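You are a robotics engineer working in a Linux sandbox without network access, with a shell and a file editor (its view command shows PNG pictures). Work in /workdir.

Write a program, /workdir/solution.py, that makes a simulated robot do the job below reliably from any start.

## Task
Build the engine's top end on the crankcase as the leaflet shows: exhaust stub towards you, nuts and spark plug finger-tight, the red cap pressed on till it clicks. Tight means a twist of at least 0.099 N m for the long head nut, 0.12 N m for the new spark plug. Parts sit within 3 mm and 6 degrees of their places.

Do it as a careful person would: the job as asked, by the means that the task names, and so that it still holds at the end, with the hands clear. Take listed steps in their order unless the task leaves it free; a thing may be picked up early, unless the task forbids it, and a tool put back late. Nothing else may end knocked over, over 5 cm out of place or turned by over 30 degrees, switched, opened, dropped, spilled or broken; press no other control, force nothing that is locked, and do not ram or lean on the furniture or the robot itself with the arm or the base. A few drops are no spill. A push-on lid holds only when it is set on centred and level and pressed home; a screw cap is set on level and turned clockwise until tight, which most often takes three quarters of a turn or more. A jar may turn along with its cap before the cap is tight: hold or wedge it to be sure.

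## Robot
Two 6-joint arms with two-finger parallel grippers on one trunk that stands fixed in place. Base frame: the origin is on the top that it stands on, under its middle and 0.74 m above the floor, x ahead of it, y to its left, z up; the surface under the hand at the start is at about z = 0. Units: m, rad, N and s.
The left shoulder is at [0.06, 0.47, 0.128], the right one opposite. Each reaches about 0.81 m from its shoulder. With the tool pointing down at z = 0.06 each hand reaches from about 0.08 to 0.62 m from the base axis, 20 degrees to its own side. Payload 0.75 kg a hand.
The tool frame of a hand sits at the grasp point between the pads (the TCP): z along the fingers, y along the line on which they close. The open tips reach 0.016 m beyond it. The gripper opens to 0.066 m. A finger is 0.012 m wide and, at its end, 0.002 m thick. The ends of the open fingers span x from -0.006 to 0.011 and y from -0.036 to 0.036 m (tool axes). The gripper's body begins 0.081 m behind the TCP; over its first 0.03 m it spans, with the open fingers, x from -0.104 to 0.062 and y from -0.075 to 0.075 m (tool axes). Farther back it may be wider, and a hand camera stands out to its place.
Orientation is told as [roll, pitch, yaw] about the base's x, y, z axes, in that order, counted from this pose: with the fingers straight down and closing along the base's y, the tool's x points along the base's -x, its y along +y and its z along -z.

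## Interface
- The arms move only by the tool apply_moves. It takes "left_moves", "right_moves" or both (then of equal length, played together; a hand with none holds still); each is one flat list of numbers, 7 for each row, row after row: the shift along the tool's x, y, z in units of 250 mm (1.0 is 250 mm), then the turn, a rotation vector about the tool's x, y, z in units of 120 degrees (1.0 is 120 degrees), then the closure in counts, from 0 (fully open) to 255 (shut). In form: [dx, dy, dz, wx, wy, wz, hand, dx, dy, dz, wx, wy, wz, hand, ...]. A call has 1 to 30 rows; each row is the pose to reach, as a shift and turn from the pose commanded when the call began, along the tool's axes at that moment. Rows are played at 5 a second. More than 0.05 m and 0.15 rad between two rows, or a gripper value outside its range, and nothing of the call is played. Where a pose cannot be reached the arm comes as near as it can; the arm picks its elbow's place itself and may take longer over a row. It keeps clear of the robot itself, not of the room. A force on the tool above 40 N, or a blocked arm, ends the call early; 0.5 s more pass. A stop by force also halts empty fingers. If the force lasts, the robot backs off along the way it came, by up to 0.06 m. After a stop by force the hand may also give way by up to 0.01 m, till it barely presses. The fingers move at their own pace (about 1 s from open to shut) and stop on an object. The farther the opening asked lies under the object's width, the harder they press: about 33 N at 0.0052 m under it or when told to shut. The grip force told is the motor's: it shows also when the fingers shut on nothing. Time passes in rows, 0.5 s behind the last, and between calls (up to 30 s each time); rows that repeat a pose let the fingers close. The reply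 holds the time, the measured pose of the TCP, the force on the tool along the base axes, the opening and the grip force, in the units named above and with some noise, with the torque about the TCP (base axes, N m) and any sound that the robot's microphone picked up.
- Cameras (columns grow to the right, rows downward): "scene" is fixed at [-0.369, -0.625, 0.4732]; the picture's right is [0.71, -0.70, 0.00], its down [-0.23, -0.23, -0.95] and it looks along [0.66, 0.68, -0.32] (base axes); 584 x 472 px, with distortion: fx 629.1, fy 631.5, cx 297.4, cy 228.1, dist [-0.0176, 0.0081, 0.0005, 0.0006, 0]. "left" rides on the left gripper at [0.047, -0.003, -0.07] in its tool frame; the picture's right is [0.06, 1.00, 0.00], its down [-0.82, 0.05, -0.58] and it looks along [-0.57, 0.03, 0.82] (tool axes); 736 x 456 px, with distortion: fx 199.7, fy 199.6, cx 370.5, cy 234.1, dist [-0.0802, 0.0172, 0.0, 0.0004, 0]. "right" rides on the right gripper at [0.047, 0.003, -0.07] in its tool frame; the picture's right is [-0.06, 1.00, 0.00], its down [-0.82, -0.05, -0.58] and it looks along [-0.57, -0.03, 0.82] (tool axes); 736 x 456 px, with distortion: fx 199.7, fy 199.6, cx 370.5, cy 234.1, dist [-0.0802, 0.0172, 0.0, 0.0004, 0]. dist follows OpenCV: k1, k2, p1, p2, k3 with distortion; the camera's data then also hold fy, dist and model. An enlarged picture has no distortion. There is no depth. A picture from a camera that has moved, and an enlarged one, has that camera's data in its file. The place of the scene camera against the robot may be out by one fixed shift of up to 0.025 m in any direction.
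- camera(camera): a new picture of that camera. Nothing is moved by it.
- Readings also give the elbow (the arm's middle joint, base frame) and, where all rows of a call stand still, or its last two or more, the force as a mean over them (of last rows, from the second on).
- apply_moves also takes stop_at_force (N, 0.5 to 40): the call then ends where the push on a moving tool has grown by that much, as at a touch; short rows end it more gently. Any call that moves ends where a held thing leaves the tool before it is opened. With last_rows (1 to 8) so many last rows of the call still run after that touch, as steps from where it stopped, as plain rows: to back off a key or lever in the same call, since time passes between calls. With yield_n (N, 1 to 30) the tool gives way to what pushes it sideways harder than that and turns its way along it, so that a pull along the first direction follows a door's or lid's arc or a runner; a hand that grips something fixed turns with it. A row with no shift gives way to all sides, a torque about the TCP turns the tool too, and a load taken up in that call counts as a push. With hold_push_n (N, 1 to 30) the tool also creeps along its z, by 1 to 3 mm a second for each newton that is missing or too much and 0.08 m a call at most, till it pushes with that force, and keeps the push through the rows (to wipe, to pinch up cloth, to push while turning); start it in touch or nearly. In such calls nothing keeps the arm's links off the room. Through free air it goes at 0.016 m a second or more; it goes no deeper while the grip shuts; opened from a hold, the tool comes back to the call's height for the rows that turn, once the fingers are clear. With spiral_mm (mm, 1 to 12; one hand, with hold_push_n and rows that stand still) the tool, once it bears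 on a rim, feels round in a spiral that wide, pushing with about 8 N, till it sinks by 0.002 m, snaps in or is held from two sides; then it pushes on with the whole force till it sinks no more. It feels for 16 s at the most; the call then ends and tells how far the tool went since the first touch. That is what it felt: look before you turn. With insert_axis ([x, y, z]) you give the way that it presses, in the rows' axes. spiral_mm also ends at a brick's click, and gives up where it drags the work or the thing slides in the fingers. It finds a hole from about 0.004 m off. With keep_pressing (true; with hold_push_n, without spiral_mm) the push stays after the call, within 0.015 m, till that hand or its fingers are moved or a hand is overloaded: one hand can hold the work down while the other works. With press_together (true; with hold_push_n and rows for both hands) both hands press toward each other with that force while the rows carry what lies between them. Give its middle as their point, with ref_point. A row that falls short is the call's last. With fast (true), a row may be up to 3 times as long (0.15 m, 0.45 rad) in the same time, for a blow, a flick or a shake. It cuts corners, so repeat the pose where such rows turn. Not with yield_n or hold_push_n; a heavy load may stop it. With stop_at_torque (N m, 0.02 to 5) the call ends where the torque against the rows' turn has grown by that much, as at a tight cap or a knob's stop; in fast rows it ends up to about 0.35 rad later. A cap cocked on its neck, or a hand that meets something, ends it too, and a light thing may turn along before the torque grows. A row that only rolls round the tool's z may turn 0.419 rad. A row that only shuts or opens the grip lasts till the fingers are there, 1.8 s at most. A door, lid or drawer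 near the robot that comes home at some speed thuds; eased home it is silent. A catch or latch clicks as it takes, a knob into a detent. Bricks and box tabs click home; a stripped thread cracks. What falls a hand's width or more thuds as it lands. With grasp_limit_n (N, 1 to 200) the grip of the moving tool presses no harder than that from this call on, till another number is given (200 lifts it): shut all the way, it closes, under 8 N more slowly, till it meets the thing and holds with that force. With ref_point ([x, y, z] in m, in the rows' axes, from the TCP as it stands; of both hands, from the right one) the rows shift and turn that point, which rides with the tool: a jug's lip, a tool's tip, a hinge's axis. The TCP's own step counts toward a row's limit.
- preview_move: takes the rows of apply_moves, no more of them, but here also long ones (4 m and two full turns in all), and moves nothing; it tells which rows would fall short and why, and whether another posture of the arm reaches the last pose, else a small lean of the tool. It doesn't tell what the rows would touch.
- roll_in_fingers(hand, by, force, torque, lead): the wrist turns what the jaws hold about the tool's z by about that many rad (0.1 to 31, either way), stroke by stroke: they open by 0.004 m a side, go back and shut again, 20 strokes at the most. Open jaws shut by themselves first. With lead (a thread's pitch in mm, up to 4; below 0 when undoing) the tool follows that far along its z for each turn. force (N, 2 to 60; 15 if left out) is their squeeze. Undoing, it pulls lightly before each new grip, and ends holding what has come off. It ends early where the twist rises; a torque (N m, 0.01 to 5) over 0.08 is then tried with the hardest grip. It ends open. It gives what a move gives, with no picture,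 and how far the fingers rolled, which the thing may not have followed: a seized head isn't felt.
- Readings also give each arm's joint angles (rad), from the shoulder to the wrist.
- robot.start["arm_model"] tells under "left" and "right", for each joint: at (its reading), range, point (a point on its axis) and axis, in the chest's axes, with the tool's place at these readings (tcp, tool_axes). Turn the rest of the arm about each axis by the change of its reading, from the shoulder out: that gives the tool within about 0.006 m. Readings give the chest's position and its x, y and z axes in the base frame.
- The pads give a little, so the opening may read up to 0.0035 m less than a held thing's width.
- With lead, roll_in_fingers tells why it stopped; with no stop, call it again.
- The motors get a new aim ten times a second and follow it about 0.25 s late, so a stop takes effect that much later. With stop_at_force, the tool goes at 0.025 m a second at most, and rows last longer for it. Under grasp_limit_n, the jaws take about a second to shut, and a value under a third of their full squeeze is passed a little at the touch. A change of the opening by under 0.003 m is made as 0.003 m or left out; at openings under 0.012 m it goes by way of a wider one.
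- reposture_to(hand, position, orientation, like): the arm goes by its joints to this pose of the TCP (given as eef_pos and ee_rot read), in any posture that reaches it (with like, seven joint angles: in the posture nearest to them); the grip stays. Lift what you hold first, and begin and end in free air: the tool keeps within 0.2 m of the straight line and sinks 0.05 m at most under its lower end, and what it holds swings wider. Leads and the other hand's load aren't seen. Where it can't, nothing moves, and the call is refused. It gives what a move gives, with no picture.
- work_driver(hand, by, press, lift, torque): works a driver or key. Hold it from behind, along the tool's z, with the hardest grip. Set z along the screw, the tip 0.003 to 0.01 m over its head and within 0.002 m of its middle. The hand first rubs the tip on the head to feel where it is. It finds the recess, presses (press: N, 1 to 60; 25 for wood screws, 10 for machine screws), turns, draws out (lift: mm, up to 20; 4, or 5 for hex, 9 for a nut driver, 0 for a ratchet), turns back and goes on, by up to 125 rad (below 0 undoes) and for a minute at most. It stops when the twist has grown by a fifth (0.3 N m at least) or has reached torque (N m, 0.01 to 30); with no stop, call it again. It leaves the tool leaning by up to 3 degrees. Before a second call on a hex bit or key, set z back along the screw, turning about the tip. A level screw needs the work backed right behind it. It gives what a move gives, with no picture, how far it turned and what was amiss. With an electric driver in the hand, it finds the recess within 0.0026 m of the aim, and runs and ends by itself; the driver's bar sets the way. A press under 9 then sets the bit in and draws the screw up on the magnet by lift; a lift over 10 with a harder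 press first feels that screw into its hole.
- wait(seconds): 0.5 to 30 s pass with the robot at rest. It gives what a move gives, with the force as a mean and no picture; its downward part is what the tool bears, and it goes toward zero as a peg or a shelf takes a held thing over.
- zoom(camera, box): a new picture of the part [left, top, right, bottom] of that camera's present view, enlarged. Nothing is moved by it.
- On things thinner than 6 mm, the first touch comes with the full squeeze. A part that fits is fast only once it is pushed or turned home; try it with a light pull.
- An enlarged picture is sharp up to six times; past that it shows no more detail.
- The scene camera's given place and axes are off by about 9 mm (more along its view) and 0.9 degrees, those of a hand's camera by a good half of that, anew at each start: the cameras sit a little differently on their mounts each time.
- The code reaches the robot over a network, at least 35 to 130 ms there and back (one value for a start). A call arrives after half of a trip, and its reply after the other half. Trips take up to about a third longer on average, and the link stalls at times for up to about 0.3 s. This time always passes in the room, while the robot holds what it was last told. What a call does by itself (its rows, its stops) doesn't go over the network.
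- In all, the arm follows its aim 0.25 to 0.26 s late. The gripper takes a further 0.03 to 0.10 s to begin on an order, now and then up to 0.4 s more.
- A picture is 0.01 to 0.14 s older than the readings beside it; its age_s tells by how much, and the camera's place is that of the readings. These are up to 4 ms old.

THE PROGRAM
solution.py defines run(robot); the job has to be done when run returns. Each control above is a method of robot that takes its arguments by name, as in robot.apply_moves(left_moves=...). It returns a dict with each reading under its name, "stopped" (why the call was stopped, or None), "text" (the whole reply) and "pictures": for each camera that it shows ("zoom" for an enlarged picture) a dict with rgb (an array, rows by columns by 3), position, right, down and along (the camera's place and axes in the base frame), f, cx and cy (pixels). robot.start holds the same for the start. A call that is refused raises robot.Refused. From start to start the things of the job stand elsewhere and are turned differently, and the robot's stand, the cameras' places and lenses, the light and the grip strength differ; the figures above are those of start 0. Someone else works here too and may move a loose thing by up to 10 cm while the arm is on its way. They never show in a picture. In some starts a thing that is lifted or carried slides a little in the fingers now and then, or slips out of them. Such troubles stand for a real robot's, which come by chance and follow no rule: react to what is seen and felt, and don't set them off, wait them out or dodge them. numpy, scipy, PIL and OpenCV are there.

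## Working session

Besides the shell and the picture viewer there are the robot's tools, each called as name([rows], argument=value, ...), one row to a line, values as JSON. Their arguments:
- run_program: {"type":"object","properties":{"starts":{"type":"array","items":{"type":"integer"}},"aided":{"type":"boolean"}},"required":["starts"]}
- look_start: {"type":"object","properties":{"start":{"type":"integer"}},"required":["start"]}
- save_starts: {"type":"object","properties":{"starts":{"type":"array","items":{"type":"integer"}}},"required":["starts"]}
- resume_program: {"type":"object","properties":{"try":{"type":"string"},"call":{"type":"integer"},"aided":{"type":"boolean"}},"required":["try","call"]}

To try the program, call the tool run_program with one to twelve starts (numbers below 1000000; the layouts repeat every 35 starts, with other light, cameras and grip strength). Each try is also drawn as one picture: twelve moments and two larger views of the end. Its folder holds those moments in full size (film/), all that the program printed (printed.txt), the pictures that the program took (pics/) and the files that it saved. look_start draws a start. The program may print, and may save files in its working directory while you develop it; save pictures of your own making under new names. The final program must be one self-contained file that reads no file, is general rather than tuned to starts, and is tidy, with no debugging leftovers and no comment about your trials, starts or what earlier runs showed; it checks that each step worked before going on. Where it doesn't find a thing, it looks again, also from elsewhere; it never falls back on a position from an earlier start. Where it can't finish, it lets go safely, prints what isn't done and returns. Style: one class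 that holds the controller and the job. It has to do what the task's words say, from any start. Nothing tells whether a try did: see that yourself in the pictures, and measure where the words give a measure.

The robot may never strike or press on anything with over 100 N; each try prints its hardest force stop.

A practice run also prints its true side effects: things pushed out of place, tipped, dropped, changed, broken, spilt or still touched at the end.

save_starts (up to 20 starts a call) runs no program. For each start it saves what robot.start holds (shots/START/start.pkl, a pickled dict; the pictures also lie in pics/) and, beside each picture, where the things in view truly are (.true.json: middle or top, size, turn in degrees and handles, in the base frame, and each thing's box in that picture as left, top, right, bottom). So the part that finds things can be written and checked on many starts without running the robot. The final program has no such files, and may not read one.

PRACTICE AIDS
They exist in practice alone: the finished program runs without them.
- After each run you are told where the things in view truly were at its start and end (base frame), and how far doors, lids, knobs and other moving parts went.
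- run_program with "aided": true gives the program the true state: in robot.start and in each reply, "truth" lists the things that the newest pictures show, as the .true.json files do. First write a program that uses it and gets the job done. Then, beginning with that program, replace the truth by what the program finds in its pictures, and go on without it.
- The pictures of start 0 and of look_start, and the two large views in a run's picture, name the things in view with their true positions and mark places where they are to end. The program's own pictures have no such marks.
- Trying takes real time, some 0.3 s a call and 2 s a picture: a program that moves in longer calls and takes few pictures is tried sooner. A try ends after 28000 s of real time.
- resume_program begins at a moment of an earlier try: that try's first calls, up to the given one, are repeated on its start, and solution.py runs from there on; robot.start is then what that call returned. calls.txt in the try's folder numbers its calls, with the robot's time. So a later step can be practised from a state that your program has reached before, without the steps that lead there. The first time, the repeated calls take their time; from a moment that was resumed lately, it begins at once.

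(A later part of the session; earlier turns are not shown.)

resume_program(try="038_start235", call=643, aided=true)

```text
start 235: the program ran to its end; ended at 1111 s after 115 calls; force stops 0; side effects: none; picture: runs/041_start235/film.png
truly, at the start (base frame, m): grey base gasket middle [0.276, 0.421, 0.016], turned -110.0 degrees; copper head gasket middle [0.392, 0.422, 0.016], turned -117.0 degrees; black cylinder barrel middle [0.386, 0.226, 0.035], turned 35.0 degrees; finned cylinder head middle [0.206, 0.296, 0.015], turned -88.0 degrees; hollow dowel middle [0.433, 0.087, 0.007], turned 137.0 degrees; thick washer middle [0.258, -0.012, 0.021], turned -90.0 degrees; hollow dowel middle [0.131, 0.009, 0.007], turned -150.0 degrees; thick washer middle [0.258, -0.056, 0.021], turned -90.0 degrees; hollow dowel middle [0.371, 0.076, 0.007], turned 85.0 degrees; thick washer middle [0.258, -0.1, 0.021], turned -90.0 degrees; hollow dowel middle [0.122, 0.067, 0.007], turned -108.0 degrees; thick washer middle [0.258, -0.144, 0.021], turned -90.0 degrees; long head nut middle [0.438, -0.057, 0.007], turned -73.0 degrees; long head nut middle [0.197, -0.214, 0.007], turned -62.0 degrees; long head nut middle [0.447, -0.121, 0.007], turned -165.0 degrees; long head nut middle [0.096, -0.086, 0.007], turned -129.0 degrees
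truly, at the end (base frame, m): grey base gasket middle [0.246, 0.12, 0.069], turned 90.0 degrees; black cylinder barrel middle [0.23, 0.12, 0.105], turned -90.0 degrees; finned cylinder head middle [0.245, 0.12, 0.156], turned -90.0 degrees; thick washer middle [0.459, 0.259, 0.002], turned 34.0 degrees; thick washer middle [0.237, 0.089, 0.16], turned 12.0 degrees; thick washer middle [0.273, 0.092, 0.161], turned 156.0 degrees; thick washer middle [0.217, 0.148, 0.161], turned -67.0 degrees; long head nut middle [0.438, -0.057, 0.007], turned -73.0 degrees; long head nut middle [0.197, -0.214, 0.007], turned -62.0 degrees; long head nut middle [0.447, -0.121, 0.007], turned -165.0 degrees; long head nut middle [0.096, -0.086, 0.007], turned -129.0 degrees; new spark plug middle [0.324, 0.048, 0.01], turned -149.0 degrees; red plug cap middle [0.445, 0.023, 0.01], turned 95.0 degrees; flange nut middle [0.245, -0.52, 0.093], turned -90.0 degrees; blue shoe spring middle [0.247, -0.493, 0.059], turned 175.0 degrees; clutch bell middle [0.245, -0.52, 0.061], turned -90.0 degrees
```

```bash
cd /workdir && head -290 src/f_chart.py
```

```text
    # ---- finding the things ----

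    @staticmethod
    def unblocked(picture, blockers):
        """A mask of the pixels that show neither the fingers nor anything high of the blockers."""
        mask = np.ones(picture.rgb.shape[:2], np.uint8)
        clouds = [carry(finger.pose, FINGER_BALLS[:, :3]) for finger in picture.fingers]
        for cloud in clouds + [carry(item.pose, solid) for item in blockers for solid in item.shape.solids]:
            ahead = cloud[unit(cloud - picture.pose[:3, 3]) @ picture.pose[:3, 2] > 0.2]
            if len(ahead) > 2 and cloud[:, 2].max() > 12.5 * MM:
                cv2.fillConvexPoly(mask, cv2.convexHull(project(picture, ahead).astype(np.int32)), 0)
        return cv2.erode(mask, np.ones((3, 3), np.uint8))

    def chart(self, pictures, cell, height, blockers=()):
        """The bench from above: the cells' places, the logarithm of their colour over the bench's, and their edges' run."""
        x, y = np.meshgrid(np.arange(*BENCH_AREA[:2], cell), np.arange(*BENCH_AREA[2:], cell), indexing="ij")
        grid = np.stack([x, y, np.full(x.shape, height)], -1).astype(np.float32)
        total, weights = np.zeros(grid.shape, np.float32), np.full(x.shape, 1e-7, np.float32)
        for picture in pictures:
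            clear = self.unblocked(picture, blockers)
            level = np.log(picture.rgb.astype(np.float32) + 6)
            bench = self.bench_mask(picture) & (clear > 0)
            if bench.sum() < 500:
                continue
            part = np.s_[:, slice(*np.searchsorted(y[0], picture.pose[1, 3] + np.array([-0.3, 0.3])))]
            rays = grid[part] - picture.pose[:3, 3].astype(np.float32)
            distance = np.linalg.norm(rays, axis=-1)
            pixels = project(picture, grid[part])
            weight = sample(clear, pixels) * (rays @ picture.pose[:3, 2] > 0.4 * distance)
            weight = cv2.erode(weight.astype(np.float32), np.ones((3, 3))) * (rays[..., 2] / distance) ** 16 * (0.3 / distance) ** 2
            total[part] += sample(level - np.median(level[bench][::7], 0), pixels) * weight[..., None]
            weights[part] += weight
        colours, seen = total / weights[..., None], cv2.erode(np.float32(weights > 1e-4), np.ones((3, 3)))
        smooth = cv2.GaussianBlur(colours, (0, 0), 0.7)
        doubled = ((np.gradient(smooth, axis=0) + 1j * np.gradient(smooth, axis=1)) ** 2).sum(-1) * seen
        doubled /= np.abs(doubled) + 0.02
        return Record(grid=grid, cell=cell, colours=colours, seen=seen,
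                      edges=cv2.GaussianBlur(np.float32(np.stack([doubled.real, doubled.imag], -1)), (0, 0), 0.7))

    @staticmethod
    def best_views(pictures, point, count):
        """The pictures that show a point most nearly from above."""
        def merit(picture):
            eye, pixel = picture.pose[:3, 3], project(picture, point)
            if (pixel < 25).any() or (pixel > picture.size - 25).any() or unit(point - eye) @ picture.pose[:3, 2] < 0.4:
                return 0.0
            covered = any(hidden_by(finger, eye, point[None], 5 * MM)[0] for finger in picture.fingers)
            return 0.0 if covered else unit(eye - point)[2] ** 3 * picture.fx / np.linalg.norm(eye - point)
        return [picture for picture in sorted(pictures, key=merit, reverse=True)[:count] if merit(picture) > 0]

    @staticmethod
    def matches(chart, field, stencil, yaws, count, apart):
        """The places and turns at which a stencil (a function of the turn) best matches a field of the chart."""
        best, best_yaw = np.full(field.shape[:2], -1.0, np.float32), np.zeros(field.shape[:2])
        for yaw in yaws:
            template = stencil(yaw)
            half = len(template) // 2
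            match = cv2.matchTemplate(cv2.copyMakeBorder(field, *[half] * 4, cv2.BORDER_CONSTANT), template, cv2.TM_CCORR)
            best_yaw[match > best] = yaw
            best = np.maximum(best, match)
        found = []
        for _ in range(count):
            i, j = np.unravel_index(best.argmax(), best.shape)
            found.append((best[i, j], chart.grid[i, j, :2].astype(float), best_yaw[i, j]))
            cv2.circle(best, (int(j), int(i)), int(apart / chart.cell), -1.0, -1)
        return found

    def outline_matches(self, kind, chart, count):
        """Where a large thing's edges best match those of the chart."""
        height, depth, alike = LARGE[kind]
        edges = SHAPES[kind].edges
        edges = edges[(np.abs(edges[:, 2] / MM - height) < depth + 0.1) & (edges[:, 6] == 0)]
        half = int(np.linalg.norm(edges[:, :2], axis=1).max() / chart.cell) + 2

        def stencil(yaw):
            rows, columns = np.rint(edges[:, :3] @ about_z(yaw).T / chart.cell).astype(int).T[:2] + half
            across = 2 * (np.arctan2(edges[:, 4], edges[:, 3]) + yaw) + np.pi
            template = np.zeros((2 * half + 1, 2 * half + 1, 2), np.float32)
            np.add.at(template, (rows, columns), np.c_[np.cos(across), np.sin(across)] / len(edges))
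            return template

        return self.matches(chart, chart.edges, stencil, np.arange(0, 2 * np.pi / alike, min(0.07, 2.0 / half)), count, 0.04)

    @staticmethod
    def draw(canvas, item, corner, cell, value, solids=slice(None)):
        """Paints a thing, as seen from above, on a chart's field."""
        for solid in item.shape.solids[solids]:
            spots = (carry(item.pose, solid)[:, 1::-1] - corner[1::-1]) / cell
            cv2.fillConvexPoly(canvas, cv2.convexHull(np.rint(spots * 16).astype(np.int32)), value, shift=4)
        return canvas

    def patch_matches(self, kind, lying, chart, field, count):
        """Where a small thing's outline is best filled by a field of the chart, with nothing round it."""
        half = int((SHAPES[kind].radius + 5 * MM) / chart.cell)

        def stencil(yaw):
            item = thing(kind, frame(axes=about_z(yaw) @ about_y(lying * np.pi / 2)) @ frame(-SHAPES[kind].middle))
            inside = self.draw(np.zeros((2 * half + 1,) * 2, np.float32), item, np.full(2, -half * chart.cell), chart.cell, 1.0)
            around = cv2.dilate(inside, np.ones((7, 7))) - cv2.dilate(inside, np.ones((3, 3)))
            return inside / inside.sum() - around / around.sum()

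        yaws = np.arange(0, np.pi * (1 + (kind == "plug")), np.pi / 18) if lying else [0.0]
        return self.matches(chart, field, stencil, yaws, count, 0.014)

    def ground(self, points):
        """The height of the bench, the crankcase's plate or the board under the points."""
        heights = np.zeros(len(points))
        for item in self.things:
            if item.kind in ("crankcase", "board"):
                extent = item.shape.solids[0].max(0)
                heights[(np.abs(carry(inverse(item.pose), points)[:, :2]) < extent[:2]).all(1)] = extent[2]
        return heights

    def resting(self, kind, place, yaw, lying=False, roll=0.0):
        """A small thing as it comes to rest with its middle over a place."""
        edges, options = SHAPES[kind].edges, []
        for pitch in np.radians(np.arange(-30, 31, 2) if lying else [0]):
            axes = about_z(yaw) @ about_y(lying * np.pi / 2 + pitch) @ about_z(roll)
            pose = frame([*place, 0], axes) @ frame(-SHAPES[kind].middle)
            points = carry(pose, edges[:, :3])
            lift = (self.ground(points) - points[:, 2] + lying * np.abs(edges[:, 6])).max()
            weight = carry(pose, SHAPES[kind].middle * (0.75 if kind == "plug" else 1))[2]
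            options.append((lift + weight + 4 * MM * abs(pitch), shifted(pose, lift * UP)))
        return thing(kind, min(options, key=lambda option: option[0])[1])

    @staticmethod
    def play_of(item, shift):
        """How far a resting thing may be off, given how far its place may be."""
        if is_askew(item):
            return freedom([shift] * 3, [1.5 * shift] * 3) if item.kind in LARGE else freedom([shift, shift, 0.5], [3 * shift] * 3)
        if is_upright(item):
            return freedom([shift, shift, min(shift, 1)], [0, 0, 0 if item.kind in ("dowel", "washer", "cap") else 1.5 * shift])
        axis = item.pose[:3, 2]
        level = unit(np.cross(UP, axis))
        leaning = 1 + 2 * (abs(axis[2]) > 0.05)
        return freedom([shift, shift, min(shift, 1)], [2 * leaning * (item.kind in ("nut", "plug")), leaning, 2 * shift],
                       np.c_[axis, level, np.cross(axis, level)])

    def best_fit(self, rivals, pictures, shift=3):
        """Of several guesses at a thing, the one that the pictures bear out best."""
        views = self.best_views(pictures, middle_of(rivals[0]), 3)
        for item in rivals:
            others = [other for other in self.things
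                      if np.linalg.norm(middle_of(other) - middle_of(item)) < other.shape.radius + 0.1]
            item.support = self.fit(item, views, self.play_of(item, shift), 2 * shift * MM, others) if views else 0.29
            item.pose = shifted(item.pose, max(-carry(item.pose, item.shape.points)[:, 2].min(), 0) * UP)
        return max(rivals, key=lambda item: item.support)

    def find_fixtures(self, pictures):
        """Finds the crankcase and the leaflet, which stay where they are."""
        self.things = self.things[:3]
        for kind in ("leaflet", "crankcase"):
            _, place, yaw = self.outline_matches(kind, self.chart(pictures, 2 * MM, LARGE[kind][0] * MM), 1)[0]
            self.things.append(thing(kind, frame([*place, 0], about_z(yaw + np.pi * (np.cos(yaw) < 0))), fixed=True))
        leaflet, self.engine = self.things[-2:]
        self.wall = carry(leaflet.pose, leaflet.shape.points)[:, 0].max() - 0.02
        support = self.fit(self.engine, self.best_views(pictures, middle_of(self.engine), 6), freedom([3, 3, 0], [0, 0, 3]), 6 * MM)
        self.note("engine", support, self.engine.pose[:3, 3], self.engine.pose[1, 0])
        if support < 0.3:
            raise RuntimeError("the crankcase was not found")

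    def is_taken(self, item):
        """Whether a thing would lie in another one, or a small one over another."""
        middle = middle_of(item)
        return any(distance_to(other, middle[None])[0] < {"board": -3, "crankcase": 0.5}.get(other.kind, 3) * MM
                   or other.kind in RODS and np.linalg.norm((middle_of(other) - middle)[:2]) < 8 * MM for other in self.things)

    def stub_likeness(self, barrel, pictures):
        """How much the place of the exhaust stub has the colour of the barrel's top."""
        stub = carry(barrel.pose, np.array([(x, y, 45) for x in (-52, -58, -64) for y in (-6, 0, 6)]) * MM)
        top = carry(barrel.pose, np.c_[circle(30), np.full(75, 70)] * MM)
        likeness = [0.0]
        for picture in self.best_views(pictures, stub[4], 4):
            shown = ~hidden_by(thing("barrel", barrel.pose @ frame(axes=about_z(np.pi))), picture.pose[:3, 3], stub)
            if shown.any():
                tints = [self.tint(sample(picture.rgb, project(picture, points)[None]))[0] for points in (stub[shown], top)]
                likeness += [*np.exp(-np.sum((tints[0] - np.median(tints[1], 0)) ** 2, -1) / 0.15 ** 2)]
        return np.mean(likeness)

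    def has_own_colour(self, item, pictures):
        """Whether a gasket, washer or dowel shows the colour of its kind; the other things need no such test."""
        if item.kind not in COLOUR_RINGS or not pictures:
            return bool(pictures)
        ring = carry(item.pose, COLOUR_RINGS[item.kind] * MM)
        tints = np.concatenate([self.tint(sample(picture.rgb, project(picture, ring)[None]))[0] - self.arms[picture.hand].bench_tint
                                for picture in pictures])
        self.note("colour", item.kind, np.percentile(tints @ [1, -1], [50, 85]).round(2), np.median(np.linalg.norm(tints - STEEL_TINT, axis=1)).round(2))
        if item.kind == "dowel":
            return np.median(np.linalg.norm(tints - STEEL_TINT, axis=1)) < 0.36
        warmth = np.percentile(tints @ [1, -1], 85 if item.kind == "washer" else 50)
        return (warmth > 0.43) == (item.kind != "base gasket")

    def find_level(self, kind, pictures):
        """A large thing that stands level on the bench, the board or its holder, or None."""
        raised = 15 * MM * (kind in GASKETS)
        chart = self.chart(pictures, 2 * MM, LARGE[kind][0] * MM + raised, self.things)
        for match, place, yaw in self.outline_matches(kind, chart, 3):
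            yaws = yaw + np.arange(0, 2 * np.pi, {"board": np.pi, "barrel": np.pi / 2}.get(kind, 2 * np.pi))
            feet = {raised, self.ground(np.array([[*place, 0]]))[0] * (kind != "board")}
            rivals = [thing(kind, frame([*place, foot], about_z(turned))) for turned in yaws for foot in feet]
            if match < 0.3 or self.is_taken(rivals[0]):
                continue
            item = self.best_fit(rivals, pictures)
            if kind == "barrel":
                self.note("stub", [(round(rival.support, 2), round(self.stub_likeness(rival, pictures), 2)) for rival in rivals])
                item = max(rivals, key=lambda rival: rival.support + 0.3 * self.stub_likeness(rival, pictures))
            self.note(kind, round(match, 2), round(item.support, 2), item.pose[:3, 3])
            if item.support > 0.25 and self.has_own_colour(item, self.best_views(pictures, middle_of(item), 3)):
                return item
        return None

    def unexplained_edges(self, picture):
        """The run of those edges in a picture that belong to no known thing, as complex numbers of twice their angle."""
        smooth = cv2.GaussianBlur(np.log(picture.rgb.astype(np.float32) + 14), (0, 0), 1.2)
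        doubled = ((np.gradient(smooth, axis=1) + 1j * np.gradient(smooth, axis=0)) ** 2).sum(-1)
        doubled /= np.abs(doubled) + 0.003
        mask = self.unblocked(picture, [item for item in self.things if item.shape.height > 0.19 or item.kind == "arm base"])
        for item in self.things:
            if len(item.shape.edges):
                for pixel in project(picture, self.visible_edges(item, picture, self.near(item, picture), 0)[0]):
                    cv2.circle(mask, pixel.astype(int), 3, 0, -1)
        parts = cv2.GaussianBlur(np.float32(np.stack([doubled.real, doubled.imag], -1) * mask[..., None]), (0, 0), 2.5)
        return np.pad(parts[1:-1, 1:-1], ((1, 1), (1, 1), (0, 0))) @ np.complex64([1, 1j])

    @staticmethod
    def edge_merits(edges, places, turns, pictures, fields):
        """How well edge points, put in each of many poses, run along the edges of the pictures."""
        total, count = np.zeros(len(places)), np.zeros(len(places))
        ends = np.float32(np.r_[edges[:, :3], edges[:, :3] + MM * edges[:, 3:6]].T)
        for picture, field in zip(pictures, fields):
            lens = np.float32([[picture.fx, 0, picture.cx], [0, picture.fy, picture.cy], [0, 0, 1]] @ picture.pose[:3, :3].T)
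            seen = ((lens @ turns).reshape(-1, 3) @ ends).reshape(len(places), 3, -1)
            seen += ((places - np.float32(picture.pose[:3, 3])) @ lens.T)[..., None]
            spots, ahead = np.split((seen[:, 0] + 1j * seen[:, 1]) / np.maximum(seen[:, 2], 1e-3), 2, 1)
            columns, rows = np.clip(spots.real, 0, field.shape[1] - 1), np.clip(spots.imag, 0, field.shape[0] - 1)
            found, run = field[(rows + 0.5).astype(int), (columns + 0.5).astype(int)], (ahead - spots) ** 2
            total -= ((found * run.conj()).real / (np.abs(run) + 0.1)).sum(1)
            count += (found != 0).sum(1)
        return total / (count + len(edges))

    def tumbles(self, kind, place, count):
        """Random places and turns in which a thing may have come to rest after a fall over a place."""
        form, dice = SHAPES[kind], self.dice
        tilts = dice.uniform(0, 1, count) ** 1.5 * (np.pi / 2 if kind in GASKETS else 0.9)
        angles = np.c_[dice.uniform(0, 2 * np.pi, count), tilts, dice.uniform(0, 2 * np.pi, count)]
        turns = Rotation.from_euler("ZYZ", angles).as_matrix()
        middles = np.c_[dice.normal(place[:2], 0.06, (count, 2)), np.zeros(count)]
        tops = np.zeros(count)
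        for item in self.things:
            top = carry(item.pose, item.shape.points)[:, 2].max()
            if top < 0.25:
                tops = np.maximum(tops, top * (np.linalg.norm(middles - middle_of(item) * [1, 1, 0], axis=1) < 0.1))
        places = middles - turns @ form.middle
        places[:, 2] = tops * np.maximum(dice.uniform(-0.5, 1.05, count), 0) - (turns[:, 2] @ form.points[::23].T).min(1)
        return np.float32(places), np.float32(turns)

    def find_fallen(self, kind, place, pictures):
        """A large thing in whatever pose it has come to rest after a fall over a place, or None."""
        pictures = sorted(pictures, key=lambda picture: np.linalg.norm(picture.pose[:2, 3] - place[:2]))[:7]
        fields = [self.unexplained_edges(picture) for picture in pictures]
        edges = SHAPES[kind].edges[SHAPES[kind].edges[:, 6] == 0]
        edges = edges[np.linspace(0, len(edges) - 1, 48).astype(int)]

        def fittest(places, turns, each):
            merits = np.concatenate([self.edge_merits(edges, places[k:k + 2000], turns[k:k + 2000], pictures, fields)
                                     for k in range(0, len(places), 2000)])
            order = np.argsort(-merits)[:20 * each]
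            cells = np.rint(np.c_[places[order] / 0.015, turns[order, :, 2] / 0.35])
            order = order[np.sort(np.unique(cells, axis=0, return_index=True)[1])[:each]]
            return places[order], turns[order]

        places, turns = map(np.concatenate, zip(*[fittest(*self.tumbles(kind, place, 50000), 150) for _ in range(12)]))
        for spread, kept in ((5, 400), (3, 150), (2, 40), (1, 12)):
            copies = 90000 // len(places) if spread > 2 else 200
            jolts = self.dice.normal(0, spread, (copies * len(places), 6)) * [0.7 * MM, 0.7 * MM, 1.3 * MM, 0.03, 0.03, 0.025]
            jolts[::copies] = 0
            places, turns = fittest(np.float32(np.repeat(places, copies, 0) + jolts[:, :3]),
                                    np.float32(Rotation.from_rotvec(jolts[:, 3:]).as_matrix() @ np.repeat(turns, copies, 0)), kept)
        rivals = [thing(kind, frame(at, Rotation.from_matrix(axes).as_matrix())) for at, axes in zip(places, turns)]
        for item in rivals:
            item.support = self.fit(item, pictures, freedom([2] * 3, [3] * 3), 4 * MM, self.things)
        self.note("fallen", [(round(item.support, 2), *middle_of(item).round(3), item.pose[2, 2].round(2)) for item in rivals[:6]])
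        for item in sorted(rivals, key=lambda item: -item.support):
            edges = carry(item.pose, item.shape.edges[:, :3])
            depths = np.min([edges[:, 2]] + [distance_to(other, edges) for other in self.things], 0)
            views = self.best_views(pictures, middle_of(item), 3)
            if item.support > 0.25 and np.mean(depths < -4 * MM) < 0.06 and self.has_own_colour(item, views):
                return item
        return None
```

```bash
cd /workdir && tail -n +291 src/f_chart.py
```

```text
    def find_large(self, kind, pictures):
        item = self.find_level(kind, pictures)
        if self.fallen is not None and self.fallen.kind == kind:
            askew = self.find_fallen(kind, middle_of(self.fallen), pictures)
            if askew is not None and (item is None or askew.support > item.support + 0.06):
                item = askew
        if item is not None:
            self.things.append(item)
            if kind in GASKETS and item.pose[2, 3] > 12 * MM and not is_askew(item):
                holders = [thing("holder", item.pose @ frame(-15 * MM * UP, about_z(yaw))) for yaw in (0, np.pi / 2)]
                self.things.append(self.best_fit(holders, pictures, 1))

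    def oddness(self, chart):
        """How much each cell's colour differs from that of the bench, board or plate round it."""
        levels = self.ground(chart.grid.reshape(-1, 3)).reshape(chart.seen.shape)
        odd = np.zeros(chart.colours.shape, np.float32)
        for level in np.unique(levels):
            inner = (cv2.erode(np.uint8(levels == level), np.ones((3, 3) if level else (7, 7), np.uint8)) * chart.seen) > 0
            if inner.any():
                usual = np.median(chart.colours[inner], 0)
                plain = np.float32(inner & ((chart.colours - usual).std(-1) < 0.08))[..., None]
                local = cv2.blur((chart.colours - usual) * plain, (25, 25)) / (cv2.blur(plain, (25, 25))[..., None] + 0.02)
                odd[inner] = (chart.colours - usual - local)[inner]
        return odd

    def covered(self, chart):
        """The chart's cells that are unseen or show a thing already found."""
        known = 1 - chart.seen
        for item in self.things:
            self.draw(known, item, chart.grid[0, 0], chart.cell, 1.0, slice(item.kind in ("crankcase", "board"), None))
        return cv2.dilate(known, np.ones((3, 3))) > 0

    def find_foreign(self, chart, odd):
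        """Takes whatever else is large for an obstacle, and for a tall one where it stands as far back as the leaflet."""
        marked = np.uint8(((odd.std(-1) > 0.07) | (odd.mean(-1) > 0.5)) & (odd.mean(-1) > -0.4) & ~self.covered(chart))
        marked = cv2.morphologyEx(cv2.morphologyEx(marked, cv2.MORPH_CLOSE, np.ones((3, 3))), cv2.MORPH_OPEN, np.ones((9, 9)))
        count, labels = cv2.connectedComponents(marked)
        for label in range(1, count):
            cells = np.ascontiguousarray(chart.grid[labels == label][:, :2] / MM, np.float32)
            outline = cv2.convexHull(cells)[:, 0]
            if 1400 < len(cells) > 0.5 * cv2.contourArea(outline):
                self.things.append(thing("foreign", frame(), shape([prism(outline, 0, 200 if cells[:, 0].min() > 450 else 30)])))

    @staticmethod
    def without_streaks(field):
        """A field less all in it that is longer than a dowel."""
        streaks = []
        for angle in BEARINGS[:12]:
            reach = np.rint(12 * np.array([np.cos(angle), np.sin(angle)])).astype(int)
            stroke = cv2.line(np.zeros((25, 25), np.uint8), 12 - reach, 12 + reach, 1)
            streaks.append(cv2.morphologyEx(field, cv2.MORPH_OPEN, stroke))
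        return field - np.max(streaks, 0)

    def stances(self, kind, place, yaw, lying):
        """The ways in which a small thing may rest at a place, along a line or upright."""
        if not lying:
            return [self.resting(kind, place, yaw + turned) for turned in (0, np.pi / 6)[:1 + (kind in ("nut", "plug"))]]
        return [self.resting(kind, place, yaw + turned, True, np.pi / 2) for turned in (0, np.pi)[:1 + (kind in ("plug", "cap"))]]

    def likeness(self, kind, chart, odd):
        """How much each cell of the chart looks like a small thing of a kind."""
        tint, ground = (colours[..., ::2] - colours[..., 1:2] for colours in (chart.colours, chart.colours - odd))
        contrast = np.maximum(np.linalg.norm(ground - STEEL_TINT, axis=-1), 0.25)
        steel = 1.5 - 1.8 * np.linalg.norm(tint - STEEL_TINT, axis=-1) / contrast
        if kind == "dowel":
            field = self.without_streaks(np.float32(np.maximum(-odd.mean(-1) / 0.55, np.clip(steel, 0, 1))))
        elif kind == "washer":
            field = odd.std(-1) / np.where(np.linalg.norm(ground - WOOD_TINT, axis=-1) < 0.15, 0.03, 0.12)
        else:
            field = 2 * tint[..., 0] - 1.6 if kind == "cap" else steel
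        return np.float32(np.where(self.covered(chart), 0.1 if kind == "dowel" else 0.3, np.clip(field, 0, 1)))

    def find_small(self, kind, pictures, chart, odd, earlier):
        """Adds the places where a small thing of a kind may be to the spares."""
        field = self.likeness(kind, chart, odd)
        guesses = [(0.5, [thing(kind, board.pose @ frame(np.array([*peg, 19]) * MM))])
                   for board in self.things if board.kind == "board" and kind == "washer" for peg in PEGS]
        guesses += [(0.4, [thing(kind, item.pose)]) for item in earlier if item.kind == kind]
        for lying in (False, True):
            patches = self.patch_matches(kind, lying, chart, field, self.missing(kind) + 4 + 10 * (kind == "washer"))
            guesses += [(match, self.stances(kind, place, yaw, lying)) for match, place, yaw in patches if match > 0.2]
        for match, rivals in guesses:
            item = self.best_fit(rivals, pictures)
            views = self.best_views(pictures, middle_of(item), 2)
            item.merit = item.support + 0.5 * match - 0.15 * (is_upright(item) and kind in ("plug", "cap"))
            item.merit -= 0.3 * (abs(middle_of(item)[1]) > 0.41 or not -0.02 < middle_of(item)[0] < 0.6)
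            item.merit -= 0.3 * (bool(views) and not self.has_own_colour(item, views))
            self.spares.append(item)

    def missing(self, kind):
        return STOCK[kind] - sum(item.kind == kind for item in self.things)

    def accept_spares(self, least):
        """Takes the likeliest spares for known things, as far as such things are missing and their merit is enough."""
        spares, self.spares = sorted(self.spares, key=lambda item: -item.merit), []
        for item in spares:
            if not self.is_taken(item):
                (self.things if self.missing(item.kind) > 0 and item.merit > least else self.spares).append(item)

    def stations_over(self, place, hands=None):
        """The arms and joint readings that have a camera as nearly over a place as one can get, each with its effort."""
        place, options = np.array(place[:2], float), []
        for hand in hands or sorted(SIDE, key=lambda hand: -SIDE[hand] * place[1]):
            for back in np.arange(0, 0.16, 0.03):
                station = place + back * unit([0.25, 0.2 * SIDE[hand]] - place)
                for height in (0.31, 0.35):
                    for azimuth in np.arange(0, 2 * np.pi, np.pi / 8):
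                        axes = about_z(azimuth) @ about_y(0.87) @ POINT_DOWN
                        q = self.reach(hand, frame([*station, height] - axes @ self.arms[hand].mount[:3, 3], axes))
                        if q is not None and self.gaps(hand, q, FULL_OPENING).min() > 2.5 * TRAVEL_GAP:
                            options.append((np.abs(q - self.told_joints(hand)).sum() + 50 * height, hand, q))
                if options:
                    return options
        return options

    def hover_over(self, place, hands=None):
        """Brings a camera over a place; tells whose it is."""
        options = self.stations_over(place, hands)
        if not options:
            raise RuntimeError("no camera gets over a place on the bench")
        _, hand, q = min(options, key=lambda option: option[0])
        self.set_opening(hand, FULL_OPENING)
        self.travel(hand, q)
        return hand

    def look_down(self, hand):
        """An enlarged picture of the bench round the place under a camera."""
        view = self.view(hand)
        corner = np.clip(project(view, view.pose[:3, 3] - UP) - view.size * [0.25, 0.29], 0, view.size / 2)
        return self.picture(hand, [*corner, *(corner + view.size / 2)])

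    def inspect_bench(self, shift=(0, 0)):
        return [self.look_down(self.hover_over(np.add(shift, (x, y)), [hand]))
                for hand, rows in (("left", (0.49, 0.33, 0.17)), ("right", (-0.33, -0.16, 0.01)))
                for k, y in enumerate(rows) for x in (0.12, 0.29, 0.46)[::(-1) ** k]]

    def take_stock(self, pictures=None):
        """Finds all loose things anew, and last of its size one that has fallen."""
        pictures = pictures or self.inspect_bench(self.dice.uniform(-0.04, 0.04, 2))
        if self.fallen is not None:
            pictures += [self.look_down(self.hover_over(middle_of(self.fallen)[:2] + aside)) for aside in circle(0.075)[::5]]
        earlier = [item for item in self.things if not item.fixed]
        self.things, self.spares = [item for item in self.things if item.fixed], []
        for kind in sorted(STOCK, key=lambda kind: self.fallen is not None and self.fallen.kind == kind):
            if self.missing(kind) and kind in LARGE:
                self.find_large(kind, pictures)
        chart = self.chart(pictures, 1 * MM, 9 * MM, [item for item in self.things if item.kind != "board"])
        odd = self.oddness(chart)
        self.find_foreign(chart, odd)
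        for kind in STOCK:
            if self.missing(kind) and kind not in LARGE:
                self.find_small(kind, pictures, chart, odd, earlier)
                self.accept_spares(0.68)
        self.accept_spares(0.3)
        [self.note("  found", item.kind, any(item is other for other in self.things), round(item.merit, 2), round(item.support, 2), is_upright(item), middle_of(item)) for item in self.things + self.spares if not item.fixed and item.merit > 0.3]

    def forget(self, item):
        self.things = [other for other in self.things if other is not item]

    def leaning_washer(self, place, picture):
        """The washer that best fits a picture with one side of its rim on the ground at a place."""
        def leaning(middle, axes):
            pose = frame(middle, axes) @ frame(-SHAPES["washer"].middle)
            foot = min(carry(pose, SHAPES["washer"].points), key=lambda point: point[2])
            sight = middle - picture.pose[:3, 3]
            return thing("washer", shifted(pose, sight * (self.ground(foot[None])[0] - foot[2]) / sight[2]))

        rivals = [leaning(place, about_z(azimuth) @ about_y(tilt)) for tilt in (0.35, 0.75) for azimuth in BEARINGS[::3]]
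        for shift in (4, 2):
            self.best_fit(rivals, [picture], shift)
            rivals.sort(key=lambda rival: -rival.support)
            rivals = [leaning(middle_of(rival), rival.pose[:3, :3]) for rival in rivals[:5]]
        best = self.best_fit(rivals, [picture], 1)
        self.note("leaning", [round(rival.support, 2) for rival in rivals], best.pose[:3, 2].round(2))
        best.support *= best.support > 0.45 and best.pose[2, 2] > 0.4
        return best

    def examine(self, item):
        """A thing as a close look from above shows it, or None where it is not there."""
        place = middle_of(item)
        hand = self.hover_over(place)
        picture = self.close_up(hand, carry(item.pose, item.shape.points), 12 * MM)
        self.forget(item)
        rivals = [item]
        on_peg = item.kind == "washer" and item.pose[2, 3] > 15 * MM
        if item.kind in RODS and not on_peg:
            yaw = np.arctan2(item.pose[1, 2], item.pose[0, 2])
            rivals += self.stances(item.kind, place[:2], yaw, False)
            for turned in np.arange(0, np.pi, np.pi / 6) if item.kind in ("dowel", "washer") else [0] * (not is_upright(item)):
                rivals += self.stances(item.kind, place[:2], yaw + turned, True)
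            if item.kind in ("nut", "plug"):
                rivals += [thing(item.kind, pose) for pose in turned_about(item.pose, 18)[1:3]]
        poses = [rival.pose for rival in rivals]
        best = self.best_fit(rivals, [picture], 2)
        if best.support < 0.55:
            again = [thing(item.kind, rival.pose) for rival in rivals] + [thing(item.kind, pose) for pose in poses]
            best = max(best, self.best_fit(again, [picture], 3.5), key=lambda rival: rival.support)
        if item.kind == "washer" and not on_peg and best.support < 0.55:
            best = max(best, self.leaning_washer(place, picture), key=lambda rival: rival.support)
        best.merit = item.merit
        self.note("examine", item.kind, [round(rival.support, 2) for rival in rivals + [best]], is_upright(best), middle_of(best))
        self.show(picture, [best])
        if best.support < 0.3 or not self.has_own_colour(best, [picture]):
            return None
        self.things.append(best)
        return best

    def trust(self, item):
        """How well a thing was seen, less the times that it could not be taken up there."""
        return item.merit - 0.25 * sum(np.linalg.norm(middle_of(item) - place) < 0.012 for place in self.doubts)

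    def locate(self, kind):
        """A loose thing of a kind, seen just now from close by."""
        for attempt in range(4):
            if attempt:
                self.take_stock()
            loose = [item for item in self.things + self.spares
                     if item.kind == kind and not item.fixed and (kind in LARGE or item.merit > 0.4 - 0.1 * attempt)]
            for item in sorted(loose, key=self.trust, reverse=True)[:5 if attempt else 1]:
                self.spares = [other for other in self.spares if other is not item]
                found = self.examine(item) if self.stations_over(middle_of(item)) else None
                if found is not None:
                    return found
        raise RuntimeError(f"no loose {kind} was found")
```

```bash
cd /workdir && cat lg.sh; ls runs/041_start235; cut -c1-170 runs/041_start235/log.txt | grep -v "settled\|colour" | head -120
```

```text
#!/bin/bash
# lg.sh RUN FROMSTEP [TOSTEP] [exclude regex]
awk -v a="$2" -v b="${3:-99}" '/==== STEP/{for(i=1;i<=NF;i++) if($i=="STEP") k=$(i+1)} k!="" && k>=a && k<=b' /workdir/runs/$1/log.txt | grep -vE "found|CHECKPOINT|${4:-settled}" | sed -E 's/ +/ /g; s/\[ /[/g; s/ \]/]/g' | cut -c1-${W:-150}
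calls.pkl
calls.txt
calls_full.txt
film
film.png
log.txt
o
p
pics
printed.txt
solution.py
state_t11.pkl
state_t12.pkl
[506 p0] resumed [('left', array([-0.325,  0.085,  0.139,  0.83 ,  0.049,  2.373])), ('right', array([ 0.003,  0.012,  0.001, -0.004, -0.005,  0.002]))]
[508 p0] ==== STEP 8 washer
[508 p0] TRY washer t 960.9 real 1 cpu 0
[508 p0] CHECKPOINT t11 call 508
[511 p1] examine washer [0.09, 0.09] True [ 0.2562 -0.1437  0.0205]
[550 p19] board 0.83 0.53 [ 0.2884 -0.0818  0.    ]
[550 p19]   found cap True 0.94 0.55 False [0.4432 0.0191 0.0103]
[550 p19]   found plug True 0.9 0.53 False [0.3221 0.0449 0.013 ]
[550 p19]   found washer True 1.2 0.78 True [0.0887 0.1122 0.0081]
[550 p19]   found washer True 1.06 0.66 True [0.4266 0.097  0.0016]
[550 p19]   found washer True 0.9 0.63 True [0.1896 0.0879 0.016 ]
[550 p19]   found washer True 0.81 0.63 True [0.1872 0.0784 0.0081]
[550 p19]   found nut True 0.93 0.58 False [ 0.4361 -0.0613  0.0066]
[550 p19]   found nut True 0.91 0.48 False [ 0.4455 -0.1252  0.0067]
[550 p19]   found nut True 0.87 0.47 False [ 0.0965 -0.0895  0.0068]
[550 p19]   found nut True 0.84 0.47 False [ 0.1975 -0.2172  0.0067]
[550 p19]   found washer False 0.76 0.4 True [0.4574 0.2549 0.0015]
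[550 p19]   found washer False 0.76 0.57 True [ 0.3897 -0.1062  0.017 ]
[550 p19]   found washer False 0.73 0.54 True [0.2641 0.0363 0.0081]
[550 p19]   found nut False 0.63 0.36 False [ 0.2835 -0.3732  0.0066]
[550 p19]   found washer False 0.62 0.42 True [0.298  0.1162 0.0161]
[550 p19]   found washer False 0.6 0.35 True [ 0.2576 -0.1466  0.0205]
[550 p19]   found cap False 0.6 0.33 False [0.2804 0.0594 0.0184]
[550 p19]   found washer False 0.59 0.33 True [0.2178 0.0037 0.017 ]
[550 p19]   found cap False 0.58 0.42 True [0.4443 0.0064 0.025 ]
[550 p19]   found washer False 0.57 0.35 True [ 0.3902 -0.006   0.017 ]
[550 p19]   found nut False 0.57 0.31 True [ 0.1784 -0.364   0.0122]
[550 p19]   found washer False 0.55 0.34 True [ 0.3902 -0.0268  0.0169]
[550 p19]   found washer False 0.53 0.31 True [0.2234 0.036  0.008 ]
[550 p19]   found nut False 0.52 0.23 False [ 0.1748 -0.3734  0.0066]
[550 p19]   found washer False 0.5 0.27 True [0.1993 0.0359 0.008 ]
[550 p19]   found washer False 0.49 0.24 True [ 0.26   -0.0596  0.0202]
[550 p19]   found nut False 0.49 0.23 True [ 0.2814 -0.3722  0.012 ]
[550 p19]   found washer False 0.48 0.28 True [ 0.2589 -0.0615  0.0108]
[550 p19]   found washer False 0.47 0.22 True [ 0.2609 -0.1034  0.0202]
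[550 p19]   found cap False 0.45 0.2 False [0.2112 0.175  0.0177]
[550 p19]   found washer False 0.43 0.23 True [ 0.2581 -0.1053  0.0206]
[550 p19]   found washer False 0.43 0.18 True [ 0.2619 -0.0139  0.0204]
[550 p19]   found washer False 0.43 0.23 True [ 0.2579 -0.0171  0.0185]
[550 p19]   found cap False 0.43 0.2 False [0.2802 0.1801 0.0178]
[550 p19]   found cap False 0.41 0.28 True [0.4424 0.0325 0.025 ]
[550 p19]   found plug False 0.36 0.26 True [0.3195 0.0574 0.0341]
[550 p19]   found plug False 0.36 0.16 False [ 0.0824 -0.0816  0.0115]
[550 p19]   found washer False 0.34 0.45 True [ 0.2805 -0.3823  0.0081]
[550 p19]   found plug False 0.34 0.14 False [ 0.1098 -0.0989  0.0115]
[550 p19]   found cap False 0.33 0.25 True [0.2941 0.1675 0.0329]
[550 p19]   found washer False 0.31 0.33 True [0.196  0.0039 0.0171]
[553 p20] examine washer [0.79, 0.18, 0.79, 0.23, 0.16, 0.16, 0.2, 0.2, 0.79] True [0.0888 0.1121 0.008 ]
[553 p20] plan washer ('left', 5.54, 336, array([-1.69,  0.05,  2.58,  2.23,  0.37, -2.48]), array([-0.86, -0.34,  2.3 , -0.72,  0.72, -1.89]))
[556 p21] look washer [0.73] [  0.2  -0.5  -0.1 -43.4 -15.7  14.4]
[558 p22] look washer [0.78] [  0.    0.2  -0.3 -10.8  -4.3  -6.2]
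[565 p23] look washer [0.8] [-0.5  0.4 -0.9 -6.4 -2.4  0.8]
[566 p23] closed 0.0141 [ 0.7 -0.3 -0.  -1.9 -7.6 -7.9]
[570 p24] look washer [0.77, 0.67, 0.71, 0.3] [-0.5 -0.2  0.9 10.1 -0.5 -0.1]
[571 p25] studs 0.45 [ 0.2  0.2 -0.3  0.3 -0.1 -1.5]
[576 p26] look washer [0.77, 0.7, 0.74, 0.65] [-0.  -0.1 -0.1  2.  -0.6 -0. ]
[577 p27] studs 0.44 [-1.3  0.1 -1.1  0.5  0.1  3.7]
[579 p27] lowered [-0.6  0.6 -1.5] [0.7, 2.9, 9.8]
[580 p28] look washer [0.87, 0.69, 0.77, 0.33] [-0.1 -0.1 -0.1 10.6 -0.4 -0.1]
[584 p29] studs 0.43 [-0.6  0.8 -1.4 -3.8 -1.4 -3.2]
[585 p30] look washer [0.83, 0.74, 0.48] [-0.6 -0.3 -0.9  7.1 -6.4 -0. ]
[585 p30] brass 1.0 0.76
[585 p30] over seat washer True 0.1
[585 p30] ==== STEP 9 washer
[585 p30] TRY washer t 1071.1 real 131 cpu 16
[585 p30] CHECKPOINT t12 call 585
[588 p31] examine washer [0.78, 0.78, 0.24, 0.23, 0.27, 0.26, 0.26, 0.26, 0.78] True [0.4257 0.097  0.0015]
[588 p31] plan washer ('left', 8.47, 744, array([-0.82,  0.72,  1.19,  0.08,  1.24,  0.28]), array([-1.09,  0.28,  1.34,  0.08,  1.52,  0.54]))
[591 p32] look washer [0.82] [ 3.7 -0.7 -0.1  0.   0.   0. ]
[593 p33] look washer [0.82] [-0.9 -0.3 -0.4  0.   0.   0. ]
[598 p33]   pressed 3 [ 0.7 -0.7  0.5] [-0.4, 0.8, 10.2] 
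[599 p34] look washer [0.82] [ 0.7  0.2 -0.6  0.   0.   0. ]
[600 p34] closed 0.0144 [ 0.8  0.4 -1.   1.2  3.7  0.9]
[603 p35] look washer [0.77, 0.66, 0.74, 0.67] [ 0.5 -0.1  0.3  4.6  0.9  0. ]
[604 p36] studs 0.47 [ 0.6 -0.5 -0.2 -0.8  0.7  0.9]
[609 p37] look washer [0.8, 0.66, 0.76, 0.67] [ 0.  -0.  -0.1  7.6 -0.5 -0. ]
[610 p38] studs 0.49 [ 0.5 -0.4  0.   2.2 -0.   0. ]
[614 p38] lowered [-0.6 -0.2  1.2] [7.1, -12.4, 5.0]
[615 p39] look washer [0.74, 0.68, 0.7, 0.13] [ 0.1 -0.   0.1 -0.1  0.2  0. ]
[619 p40] studs 0.46 [ 1.  -0.7 -0.  -2.2 -1.3 -2. ]
[620 p41] look washer [0.81, 0.75, 0.55] [-0.6 -0.3 -1.6 19.8  7.4 -0. ]
[620 p41] brass 1.0 0.82
[620 p41] over seat washer True -0.6
[621 p41] END t 1110.6
[621 p41] done
```

resume_program(try="039_start238", call=649, aided=true)

```text
start 238: the program ran to its end; ended at 1548 s after 349 calls; force stops 17, the hardest at 57 N; side effects: none; picture: runs/042_start238/film.png
truly, at the start (base frame, m): grey base gasket middle [0.197, 0.337, 0.016], turned -89.0 degrees; copper head gasket middle [0.378, 0.338, 0.016], turned -94.0 degrees; black cylinder barrel middle [0.386, 0.119, 0.035], turned 29.0 degrees; finned cylinder head middle [0.247, 0.202, 0.015], turned 73.0 degrees; hollow dowel middle [0.377, -0.188, 0.016], turned 10.0 degrees; thick washer middle [0.258, -0.112, 0.021], turned -90.0 degrees; hollow dowel middle [0.097, -0.228, 0.007], turned 47.0 degrees; thick washer middle [0.258, -0.156, 0.021], turned -90.0 degrees; hollow dowel middle [0.474, -0.232, 0.007], turned 65.0 degrees; thick washer middle [0.258, -0.2, 0.021], turned -90.0 degrees; thick washer middle [0.258, -0.244, 0.021], turned -90.0 degrees; long head nut middle [0.159, 0.014, 0.007], turned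 175.0 degrees; long head nut middle [0.428, -0.126, 0.007], turned 152.0 degrees; long head nut middle [0.344, 0.016, 0.007], turned 167.0 degrees; long head nut middle [0.358, -0.25, 0.016], turned -46.0 degrees; new spark plug middle [0.382, -0.055, 0.01], turned -56.0 degrees
truly, at the end (base frame, m): grey base gasket middle [0.246, 0.02, 0.069], turned 0.0 degrees; black cylinder barrel middle [0.23, 0.02, 0.105], turned -90.0 degrees; finned cylinder head middle [0.244, 0.021, 0.156], turned -90.0 degrees; thick washer middle [0.273, -0.008, 0.161], turned -133.0 degrees; thick washer middle [0.281, 0.035, 0.173], turned -111.0 degrees; thick washer middle [0.311, 0.029, 0.002], turned -53.0 degrees; long head nut middle [0.083, 0.12, 0.007], turned 29.0 degrees; long head nut middle [0.428, -0.126, 0.007], turned 152.0 degrees; long head nut middle [0.344, 0.016, 0.007], turned 167.0 degrees; long head nut middle [0.357, -0.251, 0.016], turned 141.0 degrees; new spark plug middle [0.382, -0.055, 0.01], turned -56.0 degrees; red plug cap middle [0.225, -0.077, 0.017], turned 104.0 degrees; gasket rest middle [0.378, 0.338, 0.008], turned -94.0 degrees; flange nut middle [0.245, -0.62, 0.093], turned -90.0 degrees; gasket rest middle [0.196, 0.337, 0.008], turned -88.0 degrees; blue shoe spring middle [0.247, -0.593, 0.059], turned 175.0 degrees
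Trying again: no arm gets at the washer.
Trying again: the fingers missed the washer.
Trying again: the fingers missed the washer.
Trying again: the fingers missed the washer.
Trying again: no arm gets at the washer.
Trying again: the fingers missed the washer.
Trying again: the washer is no longer where it was.
Trying again: no arm gets at the washer.
Trying again: the fingers missed the washer.
CRASH
```

resume_program(try="040_start241", call=658, aided=true)

```text
start 241: the program ran to its end; ended at 1135 s after 136 calls; force stops 0; side effects: none; picture: runs/043_start241/film.png
truly, at the start (base frame, m): grey base gasket middle [0.153, 0.296, 0.016], turned -60.0 degrees; copper head gasket middle [0.411, 0.297, 0.016], turned -88.0 degrees; black cylinder barrel middle [0.174, 0.162, 0.035], turned 0.0 degrees; finned cylinder head middle [0.424, 0.079, 0.015], turned 33.0 degrees; hollow dowel middle [0.241, -0.103, 0.015], turned 109.0 degrees; thick washer middle [0.325, -0.167, 0.021], turned -89.0 degrees; hollow dowel middle [0.14, -0.05, 0.007], turned 5.0 degrees; thick washer middle [0.326, -0.211, 0.021], turned -89.0 degrees; hollow dowel middle [0.466, -0.346, 0.007], turned -128.0 degrees; thick washer middle [0.327, -0.255, 0.021], turned -89.0 degrees; hollow dowel middle [0.473, -0.049, 0.007], turned 171.0 degrees; thick washer middle [0.328, -0.299, 0.021], turned -89.0 degrees; long head nut middle [0.201, -0.025, 0.007], turned 124.0 degrees; long head nut middle [0.277, -0.237, 0.016], turned 176.0 degrees; long head nut middle [0.409, -0.038, 0.007], turned 55.0 degrees; long head nut middle [0.107, -0.269, 0.007], turned 102.0 degrees
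truly, at the end (base frame, m): grey base gasket middle [0.295, -0.03, 0.069], turned 179.0 degrees; black cylinder barrel middle [0.28, -0.03, 0.105], turned -90.0 degrees; finned cylinder head middle [0.295, -0.029, 0.156], turned 90.0 degrees; thick washer middle [0.306, 0.035, 0.01], turned -2.0 degrees; thick washer middle [0.283, -0.053, 0.16], turned -100.0 degrees; thick washer middle [0.267, -0.002, 0.161], turned -22.0 degrees; thick washer middle [0.323, -0.058, 0.161], turned -160.0 degrees; long head nut middle [0.277, -0.237, 0.016], turned 153.0 degrees; long head nut middle [0.409, -0.038, 0.007], turned 55.0 degrees; new spark plug middle [0.274, 0.082, 0.01], turned 77.0 degrees; red plug cap middle [0.452, -0.103, 0.01], turned 26.0 degrees; wooden peg board middle [0.356, -0.233, 0.012], turned -89.0 degrees; engine leaflet middle [0.61, 0.027, 0.133], turned -86.0 degrees; choke plunger middle [0.346, 0.636, 0.027], turned -90.0 degrees; banjo bolt middle [0.394, 0.636, 0.029], turned -90.0 degrees; main jet middle [0.346, 0.684, 0.034], turned -90.0 degrees
```

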